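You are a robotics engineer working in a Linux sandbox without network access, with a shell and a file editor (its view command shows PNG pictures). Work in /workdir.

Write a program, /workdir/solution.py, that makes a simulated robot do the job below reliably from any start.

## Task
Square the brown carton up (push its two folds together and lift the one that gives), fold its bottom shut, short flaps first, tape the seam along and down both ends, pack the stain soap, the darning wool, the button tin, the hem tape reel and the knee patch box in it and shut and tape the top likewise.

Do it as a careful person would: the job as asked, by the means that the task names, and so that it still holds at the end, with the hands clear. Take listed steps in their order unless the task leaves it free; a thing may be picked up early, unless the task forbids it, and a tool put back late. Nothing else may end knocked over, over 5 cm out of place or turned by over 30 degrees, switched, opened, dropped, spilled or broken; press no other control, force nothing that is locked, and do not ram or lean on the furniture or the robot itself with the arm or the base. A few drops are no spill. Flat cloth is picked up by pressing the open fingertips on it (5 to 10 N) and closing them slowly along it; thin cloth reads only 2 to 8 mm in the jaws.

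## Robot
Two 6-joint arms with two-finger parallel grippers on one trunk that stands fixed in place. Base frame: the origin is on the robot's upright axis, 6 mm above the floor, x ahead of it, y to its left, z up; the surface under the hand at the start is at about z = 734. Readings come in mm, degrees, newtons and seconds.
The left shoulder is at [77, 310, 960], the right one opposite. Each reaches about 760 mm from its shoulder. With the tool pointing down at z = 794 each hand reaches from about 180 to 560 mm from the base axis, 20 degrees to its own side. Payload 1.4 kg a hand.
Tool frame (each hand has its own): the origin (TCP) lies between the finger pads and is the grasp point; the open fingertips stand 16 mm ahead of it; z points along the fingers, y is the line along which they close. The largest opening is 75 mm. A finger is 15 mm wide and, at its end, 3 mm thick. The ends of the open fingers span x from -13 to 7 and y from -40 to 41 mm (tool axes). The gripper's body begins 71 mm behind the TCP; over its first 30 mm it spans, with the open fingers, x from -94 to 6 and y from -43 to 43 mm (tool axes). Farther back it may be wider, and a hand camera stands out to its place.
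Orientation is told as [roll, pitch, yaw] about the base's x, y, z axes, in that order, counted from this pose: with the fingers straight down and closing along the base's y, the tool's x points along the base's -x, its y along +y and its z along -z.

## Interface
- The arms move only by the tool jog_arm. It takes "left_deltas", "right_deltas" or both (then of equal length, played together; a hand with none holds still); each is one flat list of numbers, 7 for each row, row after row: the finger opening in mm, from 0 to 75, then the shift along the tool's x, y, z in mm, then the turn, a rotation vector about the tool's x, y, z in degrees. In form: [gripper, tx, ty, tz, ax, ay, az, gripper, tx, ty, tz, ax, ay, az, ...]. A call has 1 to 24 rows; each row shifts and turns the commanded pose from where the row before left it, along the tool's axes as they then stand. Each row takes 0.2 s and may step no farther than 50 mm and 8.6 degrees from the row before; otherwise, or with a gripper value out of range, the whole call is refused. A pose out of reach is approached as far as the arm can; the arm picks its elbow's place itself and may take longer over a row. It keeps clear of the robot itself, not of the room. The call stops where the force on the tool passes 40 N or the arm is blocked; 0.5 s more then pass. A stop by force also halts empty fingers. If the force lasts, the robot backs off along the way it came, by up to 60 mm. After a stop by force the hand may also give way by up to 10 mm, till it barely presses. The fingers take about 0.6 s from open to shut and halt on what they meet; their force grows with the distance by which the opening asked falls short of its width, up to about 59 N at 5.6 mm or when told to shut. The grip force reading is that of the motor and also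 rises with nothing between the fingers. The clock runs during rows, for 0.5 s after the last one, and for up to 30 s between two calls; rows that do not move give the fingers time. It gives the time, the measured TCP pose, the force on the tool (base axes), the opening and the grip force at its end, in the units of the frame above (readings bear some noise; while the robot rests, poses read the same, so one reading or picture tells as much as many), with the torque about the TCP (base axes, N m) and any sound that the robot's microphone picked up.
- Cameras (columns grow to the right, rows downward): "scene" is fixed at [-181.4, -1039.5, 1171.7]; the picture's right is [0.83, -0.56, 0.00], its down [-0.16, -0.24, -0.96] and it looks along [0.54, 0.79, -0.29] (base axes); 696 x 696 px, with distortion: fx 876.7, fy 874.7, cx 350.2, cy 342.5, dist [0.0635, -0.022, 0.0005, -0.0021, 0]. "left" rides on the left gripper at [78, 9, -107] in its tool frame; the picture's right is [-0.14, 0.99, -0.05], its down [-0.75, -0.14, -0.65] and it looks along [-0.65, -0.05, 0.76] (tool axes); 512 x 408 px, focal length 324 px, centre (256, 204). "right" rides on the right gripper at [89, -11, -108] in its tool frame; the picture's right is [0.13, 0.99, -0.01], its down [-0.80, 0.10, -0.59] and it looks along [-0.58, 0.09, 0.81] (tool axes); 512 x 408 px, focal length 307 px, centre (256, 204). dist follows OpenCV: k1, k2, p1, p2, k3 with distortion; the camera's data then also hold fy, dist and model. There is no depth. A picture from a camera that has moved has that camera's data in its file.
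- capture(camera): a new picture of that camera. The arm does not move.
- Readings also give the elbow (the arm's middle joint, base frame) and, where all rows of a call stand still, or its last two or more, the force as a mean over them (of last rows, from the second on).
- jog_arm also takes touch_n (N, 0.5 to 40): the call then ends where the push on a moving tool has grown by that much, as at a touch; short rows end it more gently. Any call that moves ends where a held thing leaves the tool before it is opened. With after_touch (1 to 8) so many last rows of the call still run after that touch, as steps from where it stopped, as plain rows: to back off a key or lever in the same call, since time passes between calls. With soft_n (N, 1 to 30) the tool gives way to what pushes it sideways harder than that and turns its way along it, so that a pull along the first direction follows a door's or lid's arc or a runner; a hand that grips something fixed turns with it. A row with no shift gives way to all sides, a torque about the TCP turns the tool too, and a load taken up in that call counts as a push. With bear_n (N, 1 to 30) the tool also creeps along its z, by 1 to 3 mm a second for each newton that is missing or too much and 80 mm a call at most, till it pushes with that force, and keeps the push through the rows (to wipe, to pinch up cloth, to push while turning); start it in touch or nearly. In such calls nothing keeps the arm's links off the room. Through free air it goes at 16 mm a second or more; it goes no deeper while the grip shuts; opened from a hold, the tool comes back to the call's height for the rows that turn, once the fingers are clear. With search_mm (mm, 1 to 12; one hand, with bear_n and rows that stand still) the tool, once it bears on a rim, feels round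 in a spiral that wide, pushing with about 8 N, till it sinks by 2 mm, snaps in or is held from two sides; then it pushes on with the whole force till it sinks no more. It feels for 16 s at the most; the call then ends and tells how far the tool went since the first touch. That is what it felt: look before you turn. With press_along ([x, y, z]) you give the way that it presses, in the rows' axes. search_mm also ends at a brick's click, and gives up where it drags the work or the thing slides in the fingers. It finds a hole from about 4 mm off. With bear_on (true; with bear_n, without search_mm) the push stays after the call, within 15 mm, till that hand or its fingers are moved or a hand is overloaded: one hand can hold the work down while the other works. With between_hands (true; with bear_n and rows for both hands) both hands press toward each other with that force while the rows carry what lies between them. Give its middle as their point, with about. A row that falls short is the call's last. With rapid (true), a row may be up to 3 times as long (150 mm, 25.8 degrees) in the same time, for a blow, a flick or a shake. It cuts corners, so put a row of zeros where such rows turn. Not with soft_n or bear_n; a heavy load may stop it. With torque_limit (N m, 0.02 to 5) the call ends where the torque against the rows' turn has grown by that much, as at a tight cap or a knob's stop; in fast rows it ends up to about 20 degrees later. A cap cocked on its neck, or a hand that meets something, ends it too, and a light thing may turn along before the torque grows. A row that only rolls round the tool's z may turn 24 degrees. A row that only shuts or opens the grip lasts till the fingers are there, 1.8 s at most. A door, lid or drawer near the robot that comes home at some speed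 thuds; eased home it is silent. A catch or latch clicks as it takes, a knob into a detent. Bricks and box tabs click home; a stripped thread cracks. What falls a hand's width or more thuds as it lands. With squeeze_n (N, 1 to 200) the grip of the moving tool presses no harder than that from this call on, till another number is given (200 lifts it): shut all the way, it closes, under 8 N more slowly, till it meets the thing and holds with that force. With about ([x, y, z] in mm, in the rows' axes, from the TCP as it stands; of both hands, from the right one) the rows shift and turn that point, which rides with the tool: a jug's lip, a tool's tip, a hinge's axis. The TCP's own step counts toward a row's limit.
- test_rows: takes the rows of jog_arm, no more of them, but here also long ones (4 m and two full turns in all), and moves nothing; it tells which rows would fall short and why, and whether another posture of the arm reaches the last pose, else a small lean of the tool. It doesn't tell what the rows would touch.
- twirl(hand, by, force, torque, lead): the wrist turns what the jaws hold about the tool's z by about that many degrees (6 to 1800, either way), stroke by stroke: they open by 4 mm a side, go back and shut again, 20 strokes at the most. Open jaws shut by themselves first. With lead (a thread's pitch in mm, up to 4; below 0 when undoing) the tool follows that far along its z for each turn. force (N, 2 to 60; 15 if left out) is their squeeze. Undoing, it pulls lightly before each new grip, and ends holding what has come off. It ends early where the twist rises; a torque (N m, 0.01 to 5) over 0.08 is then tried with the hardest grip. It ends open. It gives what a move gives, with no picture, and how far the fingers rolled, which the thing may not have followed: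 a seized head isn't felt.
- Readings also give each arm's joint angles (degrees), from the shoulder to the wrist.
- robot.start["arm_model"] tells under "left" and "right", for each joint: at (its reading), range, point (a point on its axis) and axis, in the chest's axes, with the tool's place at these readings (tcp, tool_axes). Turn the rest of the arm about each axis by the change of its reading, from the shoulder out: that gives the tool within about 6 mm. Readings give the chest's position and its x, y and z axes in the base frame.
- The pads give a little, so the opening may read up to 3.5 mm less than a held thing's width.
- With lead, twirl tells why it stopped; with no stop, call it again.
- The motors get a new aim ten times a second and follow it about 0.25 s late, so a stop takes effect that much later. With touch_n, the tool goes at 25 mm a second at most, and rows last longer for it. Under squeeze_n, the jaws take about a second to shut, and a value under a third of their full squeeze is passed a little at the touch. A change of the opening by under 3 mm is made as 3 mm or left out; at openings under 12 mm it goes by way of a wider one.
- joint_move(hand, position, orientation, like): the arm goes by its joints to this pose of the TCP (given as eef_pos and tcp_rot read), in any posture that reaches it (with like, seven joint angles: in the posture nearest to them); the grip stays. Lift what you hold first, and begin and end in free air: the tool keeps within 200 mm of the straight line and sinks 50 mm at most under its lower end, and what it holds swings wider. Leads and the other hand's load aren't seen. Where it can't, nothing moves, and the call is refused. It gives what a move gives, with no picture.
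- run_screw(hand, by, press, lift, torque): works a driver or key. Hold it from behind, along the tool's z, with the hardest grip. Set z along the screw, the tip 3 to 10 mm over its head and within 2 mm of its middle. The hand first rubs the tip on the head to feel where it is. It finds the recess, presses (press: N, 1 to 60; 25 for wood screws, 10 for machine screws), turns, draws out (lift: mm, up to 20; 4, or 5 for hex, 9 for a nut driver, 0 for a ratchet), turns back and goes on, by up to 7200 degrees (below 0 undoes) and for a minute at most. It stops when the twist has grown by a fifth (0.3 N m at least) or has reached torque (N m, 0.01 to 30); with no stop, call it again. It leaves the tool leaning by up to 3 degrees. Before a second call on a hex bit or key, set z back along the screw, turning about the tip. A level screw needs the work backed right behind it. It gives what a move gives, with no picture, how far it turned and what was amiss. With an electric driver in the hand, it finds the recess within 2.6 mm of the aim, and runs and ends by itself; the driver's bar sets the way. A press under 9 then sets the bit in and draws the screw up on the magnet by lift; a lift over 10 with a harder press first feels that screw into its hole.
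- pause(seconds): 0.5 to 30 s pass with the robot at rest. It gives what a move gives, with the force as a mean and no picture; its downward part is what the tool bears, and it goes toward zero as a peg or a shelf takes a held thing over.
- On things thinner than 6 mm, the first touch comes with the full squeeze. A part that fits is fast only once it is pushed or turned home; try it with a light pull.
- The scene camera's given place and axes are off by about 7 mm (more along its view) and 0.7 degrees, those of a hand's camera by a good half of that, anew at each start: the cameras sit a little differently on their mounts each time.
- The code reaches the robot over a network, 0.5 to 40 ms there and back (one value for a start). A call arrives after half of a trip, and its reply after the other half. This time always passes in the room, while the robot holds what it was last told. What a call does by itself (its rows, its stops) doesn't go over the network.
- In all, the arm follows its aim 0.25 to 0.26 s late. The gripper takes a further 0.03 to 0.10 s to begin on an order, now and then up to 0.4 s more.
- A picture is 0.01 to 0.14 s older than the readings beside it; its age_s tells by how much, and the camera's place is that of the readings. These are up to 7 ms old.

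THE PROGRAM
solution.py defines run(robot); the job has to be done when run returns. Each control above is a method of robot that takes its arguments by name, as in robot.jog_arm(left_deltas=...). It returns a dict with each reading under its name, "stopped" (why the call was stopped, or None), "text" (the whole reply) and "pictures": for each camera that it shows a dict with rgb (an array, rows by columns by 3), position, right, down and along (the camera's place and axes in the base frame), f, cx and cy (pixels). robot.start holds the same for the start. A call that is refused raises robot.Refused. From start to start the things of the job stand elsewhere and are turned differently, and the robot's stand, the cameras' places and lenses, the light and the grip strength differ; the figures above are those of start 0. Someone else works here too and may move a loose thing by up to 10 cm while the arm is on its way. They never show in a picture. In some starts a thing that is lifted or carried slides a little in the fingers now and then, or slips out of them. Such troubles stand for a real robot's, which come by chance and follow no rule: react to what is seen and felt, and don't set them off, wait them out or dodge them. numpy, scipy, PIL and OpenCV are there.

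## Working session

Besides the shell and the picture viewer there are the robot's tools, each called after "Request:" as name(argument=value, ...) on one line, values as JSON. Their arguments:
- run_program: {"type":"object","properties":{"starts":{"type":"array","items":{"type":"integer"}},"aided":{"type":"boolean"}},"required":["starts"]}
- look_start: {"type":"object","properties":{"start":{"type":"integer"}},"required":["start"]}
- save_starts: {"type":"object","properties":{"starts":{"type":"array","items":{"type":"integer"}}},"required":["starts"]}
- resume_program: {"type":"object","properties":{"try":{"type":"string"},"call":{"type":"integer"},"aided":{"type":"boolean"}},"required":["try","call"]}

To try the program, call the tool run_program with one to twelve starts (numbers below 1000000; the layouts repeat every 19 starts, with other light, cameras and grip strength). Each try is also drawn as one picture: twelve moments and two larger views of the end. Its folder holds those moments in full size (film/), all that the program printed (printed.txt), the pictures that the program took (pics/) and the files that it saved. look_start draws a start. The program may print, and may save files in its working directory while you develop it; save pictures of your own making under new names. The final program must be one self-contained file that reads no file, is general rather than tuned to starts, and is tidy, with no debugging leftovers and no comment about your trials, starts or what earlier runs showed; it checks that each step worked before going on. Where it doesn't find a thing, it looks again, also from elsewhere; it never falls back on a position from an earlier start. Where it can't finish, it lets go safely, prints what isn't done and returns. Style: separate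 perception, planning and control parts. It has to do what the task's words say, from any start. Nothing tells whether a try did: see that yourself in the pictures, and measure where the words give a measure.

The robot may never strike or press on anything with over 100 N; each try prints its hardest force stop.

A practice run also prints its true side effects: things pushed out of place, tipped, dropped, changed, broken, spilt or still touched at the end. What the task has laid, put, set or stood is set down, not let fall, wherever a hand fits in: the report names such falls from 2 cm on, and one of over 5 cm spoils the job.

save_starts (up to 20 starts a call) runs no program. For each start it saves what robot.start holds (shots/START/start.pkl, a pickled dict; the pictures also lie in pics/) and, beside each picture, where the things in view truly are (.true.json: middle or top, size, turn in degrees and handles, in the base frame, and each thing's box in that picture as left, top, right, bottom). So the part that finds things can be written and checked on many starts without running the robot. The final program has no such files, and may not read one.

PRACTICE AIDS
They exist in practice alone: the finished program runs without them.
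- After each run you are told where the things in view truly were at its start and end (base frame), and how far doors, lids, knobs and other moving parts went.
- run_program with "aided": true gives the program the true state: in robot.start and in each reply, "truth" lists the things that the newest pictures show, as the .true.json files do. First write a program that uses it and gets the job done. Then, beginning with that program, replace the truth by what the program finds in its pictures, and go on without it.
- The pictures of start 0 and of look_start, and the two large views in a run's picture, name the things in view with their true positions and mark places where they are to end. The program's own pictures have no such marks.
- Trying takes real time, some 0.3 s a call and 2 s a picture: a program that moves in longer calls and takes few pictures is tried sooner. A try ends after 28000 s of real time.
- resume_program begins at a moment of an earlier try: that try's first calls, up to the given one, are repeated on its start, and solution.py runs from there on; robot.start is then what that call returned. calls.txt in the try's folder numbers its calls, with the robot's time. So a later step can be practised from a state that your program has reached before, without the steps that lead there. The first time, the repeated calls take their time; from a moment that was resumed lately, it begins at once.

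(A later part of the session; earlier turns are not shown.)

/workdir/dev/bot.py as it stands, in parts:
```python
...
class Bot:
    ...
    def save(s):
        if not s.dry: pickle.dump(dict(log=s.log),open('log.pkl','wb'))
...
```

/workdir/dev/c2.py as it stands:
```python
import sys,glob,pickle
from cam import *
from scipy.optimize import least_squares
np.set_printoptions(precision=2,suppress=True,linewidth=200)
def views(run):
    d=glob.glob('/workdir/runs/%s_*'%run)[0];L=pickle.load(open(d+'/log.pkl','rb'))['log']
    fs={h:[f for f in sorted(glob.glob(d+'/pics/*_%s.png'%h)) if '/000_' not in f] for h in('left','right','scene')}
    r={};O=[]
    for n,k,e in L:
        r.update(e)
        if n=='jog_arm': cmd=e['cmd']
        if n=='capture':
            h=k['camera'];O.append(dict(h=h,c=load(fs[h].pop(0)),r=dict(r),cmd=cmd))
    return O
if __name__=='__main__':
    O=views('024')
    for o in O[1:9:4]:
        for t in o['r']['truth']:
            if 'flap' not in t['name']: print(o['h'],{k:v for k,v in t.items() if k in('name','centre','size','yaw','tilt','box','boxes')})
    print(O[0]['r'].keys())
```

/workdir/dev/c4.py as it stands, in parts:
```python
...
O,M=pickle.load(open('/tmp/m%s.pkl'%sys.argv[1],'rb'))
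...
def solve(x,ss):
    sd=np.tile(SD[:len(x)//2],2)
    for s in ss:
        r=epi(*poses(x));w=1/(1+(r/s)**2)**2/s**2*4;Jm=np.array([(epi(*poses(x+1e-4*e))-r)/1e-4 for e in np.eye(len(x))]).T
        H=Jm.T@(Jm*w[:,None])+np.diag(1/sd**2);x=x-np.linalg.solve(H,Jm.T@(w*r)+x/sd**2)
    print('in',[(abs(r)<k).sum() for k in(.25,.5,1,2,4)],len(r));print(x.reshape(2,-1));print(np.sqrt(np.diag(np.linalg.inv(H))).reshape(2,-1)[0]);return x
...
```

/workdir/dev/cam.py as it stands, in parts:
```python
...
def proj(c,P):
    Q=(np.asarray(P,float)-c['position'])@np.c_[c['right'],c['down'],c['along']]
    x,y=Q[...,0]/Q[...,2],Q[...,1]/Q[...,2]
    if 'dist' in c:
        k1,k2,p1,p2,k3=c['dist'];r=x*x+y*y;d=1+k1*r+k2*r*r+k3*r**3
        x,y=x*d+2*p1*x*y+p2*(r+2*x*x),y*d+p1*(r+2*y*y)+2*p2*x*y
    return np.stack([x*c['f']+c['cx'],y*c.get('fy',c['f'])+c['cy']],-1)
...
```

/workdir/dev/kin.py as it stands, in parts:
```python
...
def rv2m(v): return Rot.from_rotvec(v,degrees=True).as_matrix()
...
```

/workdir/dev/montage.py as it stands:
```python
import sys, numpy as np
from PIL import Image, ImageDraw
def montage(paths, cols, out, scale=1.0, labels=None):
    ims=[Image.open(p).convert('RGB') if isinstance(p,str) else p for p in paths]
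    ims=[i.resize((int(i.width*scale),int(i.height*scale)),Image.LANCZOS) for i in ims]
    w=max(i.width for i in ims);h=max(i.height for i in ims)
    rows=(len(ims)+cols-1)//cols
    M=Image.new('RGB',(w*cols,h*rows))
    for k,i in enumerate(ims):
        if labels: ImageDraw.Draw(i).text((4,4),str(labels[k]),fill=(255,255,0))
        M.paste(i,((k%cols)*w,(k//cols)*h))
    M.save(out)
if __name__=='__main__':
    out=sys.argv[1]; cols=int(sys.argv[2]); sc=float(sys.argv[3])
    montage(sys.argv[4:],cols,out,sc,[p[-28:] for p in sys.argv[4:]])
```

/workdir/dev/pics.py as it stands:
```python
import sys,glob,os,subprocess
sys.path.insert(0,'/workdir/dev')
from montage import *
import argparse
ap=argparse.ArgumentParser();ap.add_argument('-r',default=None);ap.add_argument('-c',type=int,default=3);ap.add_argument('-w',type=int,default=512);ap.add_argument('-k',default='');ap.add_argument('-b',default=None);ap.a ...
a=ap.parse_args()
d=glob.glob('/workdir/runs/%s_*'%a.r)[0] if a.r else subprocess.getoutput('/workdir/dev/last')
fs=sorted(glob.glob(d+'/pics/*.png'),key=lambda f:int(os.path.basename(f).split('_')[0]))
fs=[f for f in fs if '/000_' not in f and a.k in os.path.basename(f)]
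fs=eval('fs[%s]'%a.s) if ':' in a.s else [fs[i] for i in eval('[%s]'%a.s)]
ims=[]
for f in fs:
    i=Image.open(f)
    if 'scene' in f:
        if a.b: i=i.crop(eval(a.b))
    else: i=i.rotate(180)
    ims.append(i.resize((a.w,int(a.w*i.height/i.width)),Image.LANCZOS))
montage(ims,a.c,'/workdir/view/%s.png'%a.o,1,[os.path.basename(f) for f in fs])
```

View /workdir/view/a.png

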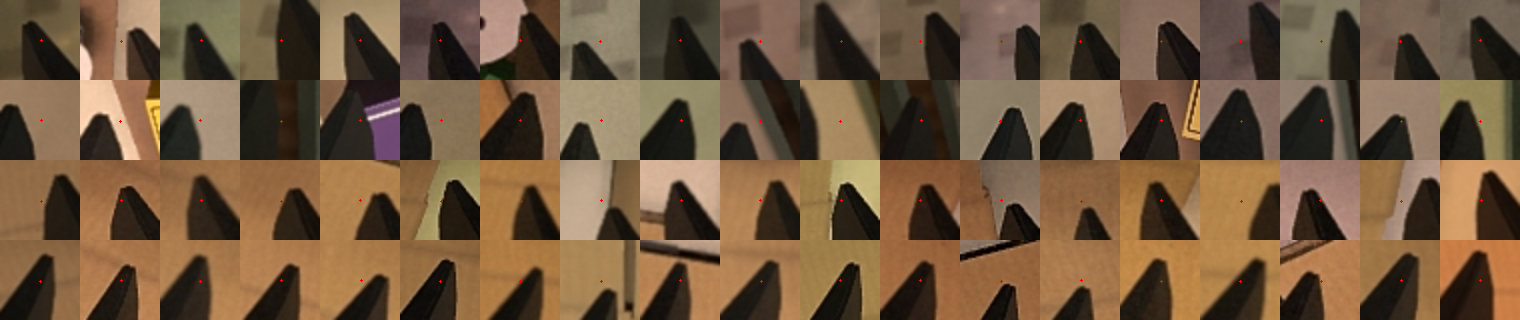

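```bash
cd /workdir; cat > dev/c8.py <<'E'
import c4
from c4 import *
for o in O:
    h=o['h'];Jc=jac(h,o['q']);Jc[:3]/=1000;o['te']=Jc.T@np.r_[o['r'][h+'_mean force'],o['r'][h+'_moment']];o['tl']=-np.radians(o['lag'])*[80,80,80,10,10,10]
print(np.std([o['te']-o['tl'] for o in O],0),np.std([o['tl'] for o in O],0),np.mean([o['g'] for o in O],0),np.std([o['g'] for o in O],0))
C0=V(.05,.05,.05,.4,.4,.4);B0=V(.15,.15,.15,.15,.15,.15);W=V(.2,.2,.2,.05,.05,.05)
def model(y,o):
    t=o['g']+o[KEY];q=o['q']+y[:6]+(C0+(y[12:18] if len(y)>12 else 0))*t+(B0+(y[18:24] if len(y)>12 else 0))*np.tanh(t/W);return fk(o['h'],q)
def poses(x):
    X=x.reshape(2,-1);P=[];C=[]
    for o in O:
        y=X[int(o['h']=='right')];p,R=model(y,o);P.append(p+R@(o['M'][0]+y[6:9]));C.append(R@rv2m(y[9:12])@o['M'][1])
    return np.array(P),np.array(C)
c4.poses=poses;c4.SD=np.r_[[1.5]*6,[3]*3,[.3]*3,[.05]*3,[.4]*3,[.1]*6]
for KEY in('te','tl'):
    x0=solve(np.zeros(24),[30,20,15,10,7,5,4,3,3,2,2,2,1,1]);x=solve(np.c_[x0.reshape(2,-1),np.zeros((2,12))].ravel(),[2,1.5,1,1,1])
np.save('/tmp/x8.npy',x)
P,C=poses(x);ims=[]
a=rz(-88)@V(1,0,0);e=np.cross(V(0,0,1),a);c0=V(497,-123,0)
for i in(0,3,5,8,9,13,20,23):
    c=dict(O[i]['c'],position=P[i],right=C[i][:,0],down=C[i][:,1],along=C[i][:,2]);im=cv2.resize(c['rgb'],None,fx=1,fy=1)
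    for u,v,z in[(-110,122,754.5),(-110,-122,754.5),(40,126,760),(40,-126,760),(260,126,760),(260,-126,760)]:
        cv2.circle(im,tuple((proj(c,c0+u*a+v*e+V(0,0,z))).astype(int).tolist()),1,(0,0,255),-1)
    for u,v in[(1,1),(1,-1),(-1,1),(-1,-1)]: cv2.circle(im,tuple((proj(c,V(474,135,754)+rz(-74)@V(95*u,145*v,0))).astype(int).tolist()),1,(255,0,0),-1)
    ims.append(im[:300])
Image.fromarray(np.vstack([np.hstack(ims[:3]),np.hstack(ims[3:6])])).save('/workdir/view/a.png')
E
python3 dev/c8.py 024
```

```text
[0.81 2.19 0.63 1.13 0.24 0.18] [0.61 1.95 1.61 0.21 0.2  0.13] [ 0.    7.27  4.94  0.18 -0.11 -0.01] [0.   2.29 0.54 0.48 0.34 0.04]
in [np.int64(1389), np.int64(2731), np.int64(4919), np.int64(8326), np.int64(12109)] 25211
[[-0.3  -3.75  4.09 -2.62 -1.73  0.24 -0.54  1.27 -1.74 -0.61  0.4  -0.03]
 [-0.46 -1.72  2.26 -1.72  0.64 -2.2   4.39 -1.53 -8.77  0.17  1.02 -0.08]]
[0.02 0.02 0.04 0.04 0.01 0.29 0.1  0.66 0.12 0.01 0.01 0.29]
in [np.int64(3231), np.int64(6015), np.int64(9696), np.int64(12545), np.int64(13730)] 25211
[[ 0.17 -2.3   1.9  -1.11 -1.58 -0.11  4.43  2.95 -3.3  -0.39  0.04  0.12  0.08  0.06 -0.06 -0.31 -0.28 -0.32 -0.15 -0.01  0.01 -0.24 -0.09 -0.22]
 [-0.08 -1.72  2.08 -1.12  0.6  -2.17  5.67 -3.72 -4.   -0.17  0.39 -0.02  0.05  0.04 -0.15 -0.23 -0.39 -0.15 -0.18 -0.01  0.01 -0.16 -0.13 -0.19]]
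[0.01 0.11 0.11 0.03 0.01 0.29 0.08 0.68 0.09 0.01 0.01 0.29 0.01 0.   0.   0.01 0.02 0.08 0.01 0.1  0.1  0.   0.01 0.02]
in [np.int64(3503), np.int64(6576), np.int64(10529), np.int64(12867), np.int64(13774)] 25211
[[ 0.41  0.05 -0.29 -1.   -1.59  0.22  5.34  3.02  1.81 -0.57 -0.04 -0.09]
 [-0.37 -0.43  0.32 -1.28  0.56 -2.18  2.94 -2.5   0.63 -0.05  0.8  -0.08]]
[0.01 0.02 0.03 0.02 0.01 0.29 0.07 0.69 0.08 0.01 0.01 0.29]
in [np.int64(5091), np.int64(8649), np.int64(11669), np.int64(12975), np.int64(13752)] 25211
[[ 0.52  0.53 -0.36 -0.85 -1.61  0.04  6.35  3.26 -0.62 -0.52  0.01  0.02 -0.13 -0.03 -0.04 -0.04 -0.16  0.53  0.1   0.   -0.   -0.08  0.08 -0.21]
 [-0.29 -0.19  0.57 -1.51  0.58 -2.13  4.66 -2.85 -0.04 -0.06  0.56 -0.05 -0.16 -0.01 -0.03 -0.   -0.29  0.23  0.07 -0.    0.   -0.14  0.03 -0.16]]
[0.01 0.1  0.1  0.02 0.01 0.29 0.07 0.69 0.1  0.01 0.01 0.29 0.01 0.   0.   0.01 0.02 0.13 0.01 0.1  0.1  0.   0.01 0.02]
```

View /workdir/view/a.png

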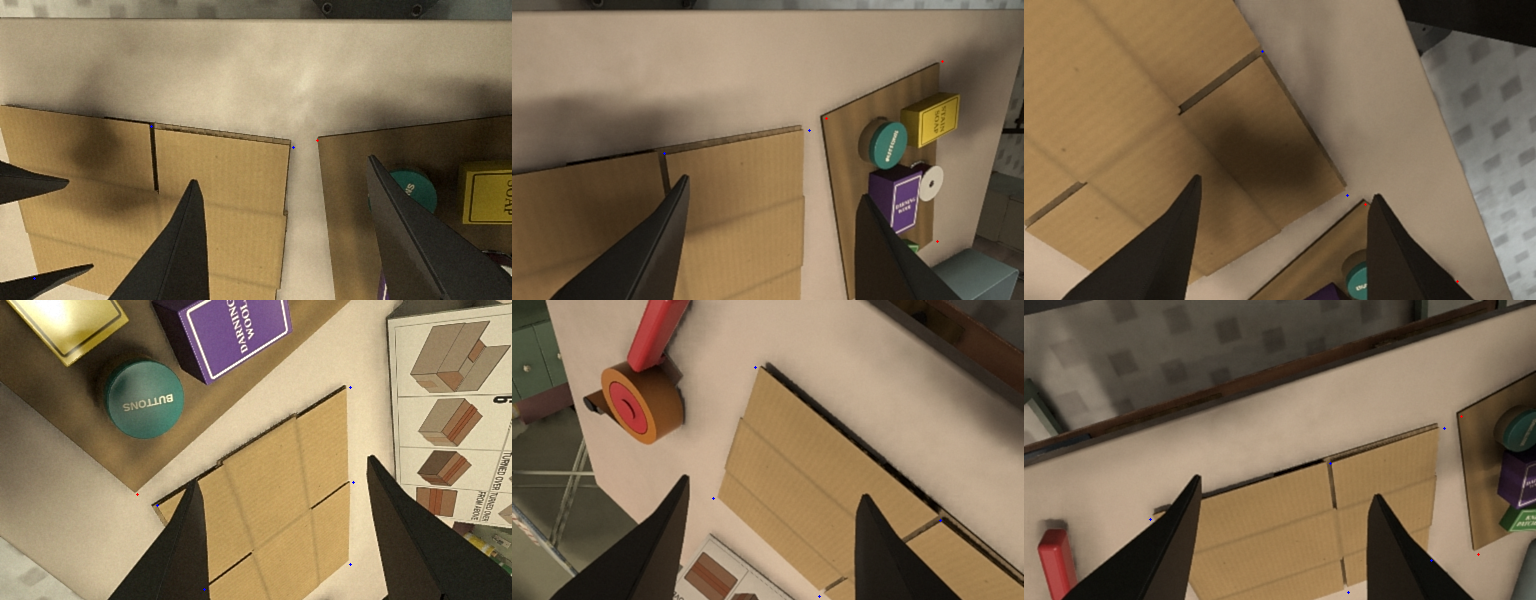

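```bash
cd /workdir
for r in 019 020 022 023; do echo == $r; cut -c1-150 runs/${r}_start7/log.txt | head -40; done
cat > dev/c9.py <<'E'
import c4
from c4 import *
for o in O: o['t']=o['g']-np.radians(o['lag'])*[80,80,80,10,10,10]
W=V(.2,.2,.2,.05,.05,.05)
def poses(x,C0=V(0,.03,.02,.35,.25,.3),B0=V(.18,.15,.15,.06,.18,0)):
    X=x.reshape(2,-1);P=[];C=[]
    for o in O:
        y=X[int(o['h']=='right')];p,R=fk(o['h'],o['q']+y[:6]+C0*o['t']+B0*np.tanh(o['t']/W));P.append(p+R@(o['M'][0]+y[6:9]));C.append(R@rv2m(y[9:12])@o['M'][1])
    return np.array(P),np.array(C)
c4.poses=poses;c4.SD=np.r_[[1.5]*6,[3]*3,[.3]*3]
x0=solve(np.zeros(24),[30,20,15,10,7,5,4,3,3,2,2,2,1,1]);np.save('/workdir/dev/cal7.npy',x0)
E
python3 dev/c9.py 024
```

```text
== 019
resumed 89.0 89.0 [ 0.1  0.  -0.3]
left [  7.6   7.7  33.7  15.8 -52.3 -61.9  -9.6] 13.338242002680733
right [ -7.3  25.9 -56.5 -23.7 -31.1  45.7 -26.8] 13.68305067915624
53 at L tip [435 -52 970] dp [-4  1  2] dr [0 0 0] F [ 0 -1  3] op 0.0 R tip [ 411 -321  965] dp [-2  1 -2] dr [0 1 0] F [ 2 -1  2] op 0.0
54  t106 W 80 80 | botLRFB 0 -1 1 1 | top 1 0 ? 1 | [357.0, -184.0, 874.0] -92.0 90
55 45 t108 W 76 76 | botLRFB 13 13 -1 -0 | top 1 0 1 ? | [364.0, -164.0, 874.0] -92.0 90
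55  L tip [451 -84 965] dp [10 23  5] dr [ 2 -1  3] F [-7 10  0] op 0.0 R tip [ 413 -284  958] dp [  1 -17  -2] dr [-3  0 -1] F [-3 -5  0] op 0.0
57 95 t110 W 47 47 | botLRFB 11 10 -6 -5 | top 1 0 ? 0 | [374.0, -143.0, 874.0] -82.0 90
57  L tip [ 461 -103  937] dp [19 23 15] dr [ 2 -3  3] F [1 6 6] op 0.0 R tip [ 413 -270  925] dp [  2 -21   2] dr [-4  0 -2] F [-1 -5  6] op 0.0
59 0 t114 W 61 61 | botLRFB 5 6 -1 -2 | top 1 0 -0 ? | [355.0, -189.0, 874.0] -63.0 90
60 140 t119 W 30 30 | botLRFB 3 4 -1 -2 | top 1 0 1 -1 | [354.0, -159.0, 874.0] -48.0 90
60  L tip [ 453 -120  919] dp [11 -6 32] dr [-4 -4  1] F [0 2 5] op 0.0 R tip [ 420 -262  889] dp [ 8 -1  2] dr [ 1 -2 -1] F [ 2 -2  4] op 0.0
MARK short140 019_start7 64
65 30 t124 W 58 58 | botLRFB 3 4 -0 -2 | top ? 0 1 -0 | [368.0, -239.0, 874.0] -36.0 90
66  t135 W 58 58 | botLRFB 3 4 -0 -2 | top ? 0 1 -0 | [368.0, -239.0, 874.0] -36.0 90
70  t137 W 58 58 | botLRFB 3 4 -0 -2 | top 1 0 1 -0 | [368.0, -239.0, 874.0] -36.0 90
MARK short 019_start7 71
== 020
resumed 89.0 89.0 [ 0.1  0.  -0.3]
left [ 12.9 -19.3   0.    0. ] 11.806412153673884
right [ -0.1 -16.3  22.2 -28.7] 9.945217327485272
53 at L tip [438 -66 973] dp [-2  2  1] dr [0 0 0] F [-6  5 -2] op 70.1 R tip [ 428 -306  972] dp [ 0  0 -1] dr [1 0 0] F [ 4 -4  1] op 69.8
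54  t104 W 80 80 | botLRFB 0 -0 1 1 | top 1 0 1 ? | [358.0, -177.0, 874.0] -88.0 90
55 5 t105 W 80 80 | botLRFB 2 4 1 1 | top 1 0 ? 1 | [353.0, -181.0, 874.0] -84.0 90
    ff 0.8 [ 0.1 -1.7 -1.4] [ 0.2  1.8 -3. ] dp [-0.5  1.2  1.6] [2.8 0.1 1.8]
56 15 t107 W 79 79 | botLRFB 7 10 1 1 | top 1 0 ? 1 | [353.0, -182.0, 874.0] -82.0 90
    ff 1.6 [ 0.2 -3.5 -2.1] [ 0.5  3.3 -4.5] dp [-1.   4.8 -0.4] [ 3.6 -1.4  2.9]
57 25 t108 W 74 74 | botLRFB 9 15 0 -2 | top 1 0 ? 1 | [347.0, -184.0, 874.0] -76.0 90
    ff 3.0 [ 0.5 -5.6 -3.9] [ 0.4  4.7 -5.9] dp [-2.3  8.1 -1.4] [ 6.9 -3.1  5.8]
58 35 t110 W 71 71 | botLRFB 12 25 -2 -6 | top 1 0 ? 1 | [345.0, -186.0, 874.0] -74.0 90
    ff 4.1 [ 0.8 -6.5 -4.4] [-0.4  5.1 -7. ] dp [-5.   9.9 -3.8] [ 8.7 -2.1  6.7]
60 50 t111 W 63 63 | botLRFB 8 34 -2 -15 | top 1 0 0 2 | [337.0, -191.0, 874.0] -67.0 90
    ff 5.2 [ 0.1 -5.6 -3.2] [ -0.4   6.3 -10.9] dp [ -6.5  17.2 -23.8] [12.3 -5.4 10.9]
61 65 t112 W 58 58 | botLRFB 2 39 -2 -22 | top 1 0 0 2 | [336.0, -187.0, 874.0] -64.0 90
    ff 5.6 [-0.1 -5.9 -4. ] [ -0.2   5.5 -14.2] dp [ -5.9  25.9 -32.8] [18.4 -4.1 18.3]
62 80 t114 W 58 58 | botLRFB 3 46 -2 -28 | top 1 0 2 0 | [334.0, -187.0, 874.0] -64.0 90
    ff 5.4 [ 0.8 -7.5 -8.6] [  1.2   6.5 -20.1] dp [ -5.3  30.8 -21.3] [15.9 -8.5 23.1]
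63 95 t115 W 58 58 | botLRFB 4 47 -2 -29 | top 1 0 2 0 | [334.0, -187.0, 874.0] -64.0 90
    ff 6.2 [  1.2  -7.8 -13.7] [  2.9   6.2 -24.9] dp [-4.5 34.  -9.5] [ 14.  -12.6  34.2]
65 110 t116 W 58 58 | botLRFB 13 49 -5 -32 | top 1 0 3 -0 | [333.0, -188.0, 874.0] -64.0 90
    ff 8.2 [  0.1  -4.9 -13.2] [  5.7   4.7 -30.7] dp [  1.7  37.4 -17.9] [ 13.1 -13.   44.9]
66 125 t117 W 58 58 | botLRFB 14 50 -6 -32 | top 0 0 3 0 | [332.0, -188.0, 874.0] -64.0 90
    ff 9.0 [  0.6  -3.6 -15.2] [  8.3   2.9 -33.8] dp [ 1.2 39.2 -9.9] [ 12.3 -15.9  50. ]
MARK short140 020_start7 68
70  t124 W 66 66 | botLRFB 4 27 -1 -16 | top 0 0 1 0 | [307.0, -195.0, 874.0] -54.0 90
74  t135 W 66 66 | botLRFB 4 27 -1 -16 | top ? 0 1 0 | [307.0, -195.0, 874.0] -54.0 90
MARK short 020_start7 75
== 022
every row is in reach
every row is in reach
every row is in reach
right hand would fall short: row 1 (row 1: the arm would meet the robot's body; short by 20.0 mm and 9.0 degrees; no clear posture reaches the last po
== 023
resumed 89.0 89.0 [ 0.1  0.  -0.3]
left [18.9 13.7 44.1  6.5  3.5 -1. ] 8.150553474675306
right [-13.2 -61.6  50.5  -0.7  -3.9  28.3] 13.69978230280061
53 at L tip [408 -65 974] dp [-3  2 -1] dr [0 1 0] F [-5  6 -3] op 0.0 R tip [ 456 -308  970] dp [-1  0 -5] dr [0 1 0] F [ 6 -4  1] op 0.0
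56  t107 W 80 80 | botLRFB 0 -0 1 1 | top 1 0 ? ? | [358.0, -177.0, 874.0] -88.0 90
57 10 t108 W 79 79 | botLRFB 4 5 1 1 | top 1 0 ? ? | [385.0, -193.0, 874.0] -73.0 90
    ff 1.8 [ 0.3 -2.3 -1.5] [ 0.1  2.5 -2. ] dp [-1.3  1.5  0.5] [ 0.8 -1.2 -5.1]
58 20 t109 W 57 57 | botLRFB 5 1 -0 1 | top 1 0 ? ? | [406.0, -187.0, 874.0] -60.0 90
    ff 2.9 [ 0.2 -2.4 -1.4] [-0.3  2.5 -1.5] dp [-3.3 -0.4  0.3] [ 3.3  1.  -3.6]
59 35 t111 W 42 42 | botLRFB 3 1 -1 1 | top 1 0 ? ? | [398.0, -179.0, 874.0] -55.0 90
    ff 2.7 [-0.  -2.8 -2.8] [ 0.2  3.5 -5.1] dp [-3.   4.4 -3.4] [ 4.3 -1.8 -0.6]
61 50 t112 W 33 33 | botLRFB 2 1 -0 1 | top 1 ? 0 ? | [381.0, -174.0, 874.0] -47.0 90
    ff 3.0 [-0.  -2.3 -2.1] [-0.2  2.4 -4. ] dp [-3.3  4.9 -7.4] [ 1.5 -0.4 -2.4]
62 65 t114 W 29 29 | botLRFB 2 1 0 1 | top 1 ? -0 ? | [374.0, -171.0, 874.0] -42.0 90
    ff 2.6 [ 0.1 -2.  -2.1] [ 0.2  2.1 -3.9] dp [-2.7  8.2 -9.2] [-1.1 -2.8 -3.1]
63 80 t115 W 48 48 | botLRFB 1 1 1 1 | top 1 ? -0 ? | [409.0, -226.0, 883.0] -20.0 94
    ff 1.9 [ 0.2 -1.  -0.7] [ 0.4  1.2 -2.8] dp [-3.7  8.2 -8.9] [-3.4 -3.2 -4.8]
64 95 t116 W 46 46 | botLRFB 1 1 2 1 | top 1 ? -0 ? | [419.0, -222.0, 878.0] -15.0 92
    ff 0.7 [-0.2 -0.4 -0.3] [ 0.5  1.2 -3.2] dp [-1.1  6.   0.1] [-1.3 -2.9 -0.7]
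65 110 t118 W 44 44 | botLRFB -0 1 3 1 | top 1 ? 0 ? | [421.0, -221.0, 874.0] -12.0 90
    ff 0.6 [ 0.4 -1.  -3. ] [ 1.   1.5 -5.4] dp [-0.2  1.1 11.6] [ 3.  -3.2  6.2]
66 125 t119 W 44 44 | botLRFB -2 1 6 1 | top 1 ? 2 ? | [421.0, -222.0, 874.0] -12.0 90
    ff 2.1 [ 0.8 -0.6 -7.5] [ 1.   1.2 -8.5] dp [ 0.8 -3.5 23.3] [ 6.  -5.3  9.3]
67 135 t120 W 43 43 | botLRFB -2 1 6 1 | top 1 ? -0 ? | [421.0, -218.0, 874.0] -12.0 90
    ff 4.8 [ 0.7  1.  -9. ] [  0.9   0.1 -10.7] dp [ 0.9  0.  23.4] [  6.2 -10.6   6.4]
70  t127 W 59 59 | botLRFB -0 1 2 1 | top 1 ? -0 ? | [455.0, -246.0, 874.0] -10.0 90
74  t137 W 59 59 | botLRFB -0 1 2 1 | top 1 ? -0 2 | [455.0, -246.0, 874.0] -10.0 90
MARK short 023_start7 75
in [np.int64(4733), np.int64(8260), np.int64(11570), np.int64(12978), np.int64(13759)] 25211
[[ 0.51  0.4  -0.25 -0.93 -1.6   0.03  5.93  3.19 -0.46 -0.52  0.02  0.02]
 [-0.25 -0.05  0.33 -1.33  0.6  -2.18  4.61 -3.1   0.4  -0.08  0.6  -0.03]]
[0.01 0.02 0.02 0.02 0.01 0.29 0.06 0.69 0.08 0.01 0.01 0.29]
```

```bash
cd /workdir; cat dev/e6.py; for r in 010 011 012 013 014; do echo $r $(ls runs/${r}_start7/pics | grep png); done; python3 dev/pics.py -r 012 -c 3 -w 520 -s 0:6
```

```text
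from bot import *
X=V(1,0,0);Y=V(0,1,0)
cs=lambda a:(np.cos(np.radians(a)),np.sin(np.radians(a)))
ROLLER=V(141.5,-50.5,0)
def grasp(t,x=-55,z=-5): return V(x,-17.2,z),tool(V(cs(t)[1],0,-cs(t)[0]),-X)
def gunpose(roller,d,beta,gr):
    xg=-Z*cs(beta)[0]-d*cs(beta)[1]; yg=-d*cs(beta)[0]+Z*cs(beta)[1]; G=np.c_[xg,yg,np.cross(xg,yg)]
    return (roller+G@(gr[0]-ROLLER),G@gr[1],None)
def run(robot):
    b=Bot(robot)
    c=V(508,-522,777);G=rz(-21);gr=grasp(45)
    p=c+G@gr[0];R=G@gr[1]
    def gun(tag):
        b.show(tag,'right'); t=b.T().get('red tape gun')
        if t: b.P('     ',t['centre'],t['yaw'],t['tilt'],t['handles'],'in tool',b.pose('right')[1].T@(t['centre']-b.pose('right')[0]),b.pose('right')[1].T@(t['handles'][0]-b.pose('right')[0]),b.r['right_moment'])
    b.go(right=(p+90*Z,R,60),left=lean('left',V(470,-120,850),V(.4,-.8,-1),-X,0),joint=True);
    b.go(right=(p,R,60),left=lean('left',V(470,-120,758),V(.4,-.8,-1),-X,0),step=10,hold=2,fl=-8*Z); b.cap('right'); gun('at')
    b.go(right=(p,R,0),hold=3); gun('shut'); b.cap('right')
    b.go(right=(p+100*Z,R,0),step=10,hold=3); gun('up'); b.cap('right','scene')
    d=-X
    b.go(right=gunpose(V(570,-270,860),d,35,gr),joint=True,hold=3,rot=3); gun('over'); b.cap('right','scene')
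    b.mark('gunover')
    b.save()
def roll(robot):
    b=Bot(robot,'gunover');gr=grasp(45);d=X;o=V(465,-360,0)
    rt=gr[1].T@(ROLLER-gr[0])
    b.vars['loadright']=(gr[1].T@(V(15,-5,-3)-gr[0]),5.0); b.vars['ptright']=rt
    b.cap('scene')
    def gun(tag):
        p,R=b.pose('right');pa,Ra=b.aim['right'];q=b.q('right');J=jac('right',q,p+R@rt);J[:3]/=1000
        b.P(b.n,tag,'roller',p+R@rt,'d',p+R@rt-pa-Ra@rt,'dq',q-ik('right',pa,Ra)[0],'F',b.F('right'),b.T()['inside']['top'])
    b.go(right=gunpose(o+880*Z,d,-10,gr),joint=True,rot=3)
    b.go(right=gunpose(o+800*Z,d,-10,gr),step=8,hold=3); gun('over')
    b.go(right=gunpose(o+772*Z,d,-10,gr),step=4,hold=3); gun('touch')
    b.go(right=(None,),n=4,fr=-4*Z); gun('press')
    for x in range(20,90,20):
        b.go(right=gunpose(o+x*d+772*Z,d,-10,gr),step=4,hold=1); gun(x)
    b.cap('scene','left')
    b.mark('rolled')
    b.go(right=(None,),n=4,fr=0*Z)
    for be,z in((-30,790),(-45,800),(-60,815),(-75,830)):
        b.go(right=gunpose(o+(x+(z-772)*2.5)*d+z*Z,d,be,gr),step=8,hold=1); gun((be,z)); b.cap('scene')
    b.save()
def roll2(robot):
    b=Bot(robot,'gunover');gr=grasp(45);d=-X;o=V(570,-270,0);be=35
    rt=gr[1].T@(ROLLER-gr[0])
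    b.vars['loadright']=(gr[1].T@(V(15,-5,-3)-gr[0]),5.0); b.vars['ptright']=rt
    def gun(tag):
        p,R=b.pose('right');pa,Ra=b.aim['right'];q=b.q('right');J=jac('right',q,p+R@rt);J[:3]/=1000
        b.P(b.n,tag,'roller',p+R@rt,'d',p+R@rt-pa-Ra@rt,'q',q,'dq',q-ik('right',pa,Ra)[0],'F',b.F('right'))
    b.go(right=gunpose(o+800*Z,d,be,gr),step=8,hold=3); gun('over')
    b.go(right=gunpose(o+775*Z,d,be,gr),step=4,hold=3); gun('touch')
    b.go(right=(None,),n=4,fr=-12*Z,hold=6); gun('press')
    for x in range(20,90,20):
        b.go(right=gunpose(o+x*d+775*Z,d,be,gr),step=4,hold=1); gun(x)
    b.cap('scene','left')
    b.mark('rolled')
    b.go(right=(None,),n=4,fr=0*Z)
    for z in(790,820):
        b.go(right=gunpose(o+(x+(z-775)*.5)*d+z*Z,d,be,gr),step=8,hold=1); gun((be,z)); b.cap('scene','left')
    b.save()
def roll3(robot):
    b=Bot(robot,'gunover');gr=grasp(45);d=-X;o=V(520,-102,0);be=25
    rt=gr[1].T@(ROLLER-gr[0])
    b.vars['loadright']=(gr[1].T@(V(15,-5,-3)-gr[0]),5.0); b.vars['ptright']=rt
    def gun(tag):
        p,R=b.pose('right');pa,Ra=b.aim['right'];q=b.q('right')
        b.P(b.n,tag,'roller',p+R@rt,'d',p+R@rt-pa-Ra@rt,'F',b.F('right'))
    b.go(left=(b.aim['left'][0]+80*Z,),fl=0*Z,step=10)
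    b.go(left=lean('left',V(400,60,860),V(.4,-.8,-1),-X,75),joint=True)
    b.go(right=gunpose(o+800*Z,d,be,gr),step=15,hold=3); gun('over')
    b.go(right=gunpose(o+768*Z,d,be,gr),step=4,hold=3); gun('touch')
    b.go(right=(None,),n=4,fr=-10*Z,hold=6); gun('press')
    for x in range(30,100,30):
        b.go(right=gunpose(o+x*d+768*Z,d,be,gr),step=4,hold=1); gun(x)
    b.cap('scene','left')
    b.go(right=(None,),n=4,fr=0*Z)
    b.go(right=gunpose(o+(x+20)*d+810*Z,d,be,gr),step=8,hold=1); gun((be)); b.cap('left')
    b.save()
010 046_right.png 048_right.png 051_right.png 053_right.png 057_right.png
011 000_left.png 000_right.png 000_scene.png 004_right.png 006_right.png 008_right.png 009_scene.png 013_right.png 014_scene.png
012 017_scene.png 033_scene.png 034_left.png 038_scene.png 040_scene.png 042_scene.png 044_scene.png
013 027_scene.png 028_left.png 032_scene.png 033_left.png 035_scene.png 036_left.png
014 029_scene.png 030_left.png 033_left.png
```

View /workdir/view/a.png

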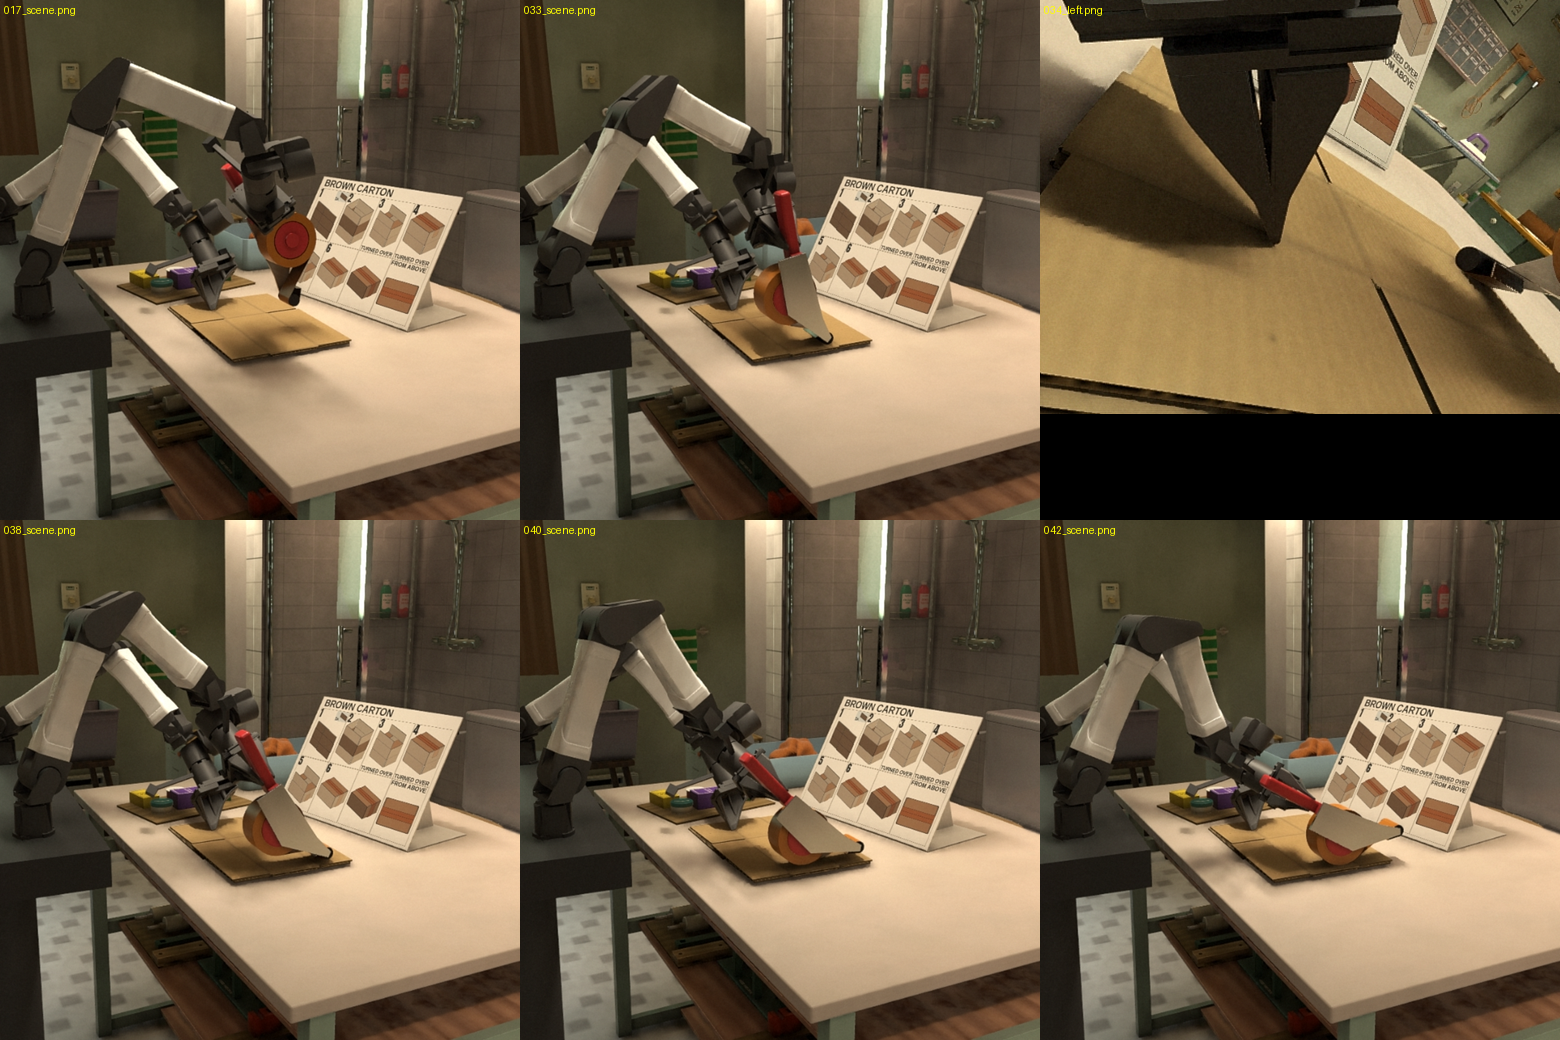

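```bash
cd /workdir; python3 - <<'E'
from PIL import Image
import numpy as np
def g(f,b,w=520):
    i=Image.open('runs/'+f).convert('RGB').crop(b).resize((w,w),Image.LANCZOS);return (255*(np.array(i)/255)**.65).astype(np.uint8)
Image.fromarray(np.vstack([np.hstack([g('012_start7/pics/017_scene.png',(280,200,510,430)),g('012_start7/pics/042_scene.png',(260,320,490,550)),g('011_start7/pics/008_right.png',(60,0,460,400))]),np.hstack([g('011_start7/pics/004_right.png',(60,0,460,400)),g('014_start7/pics/033_left.png',(0,0,400,400)),g('013_start7/pics/036_left.png',(0,0,300,300))])])).save('view/a.png')
E
```

```text
(no output)
```

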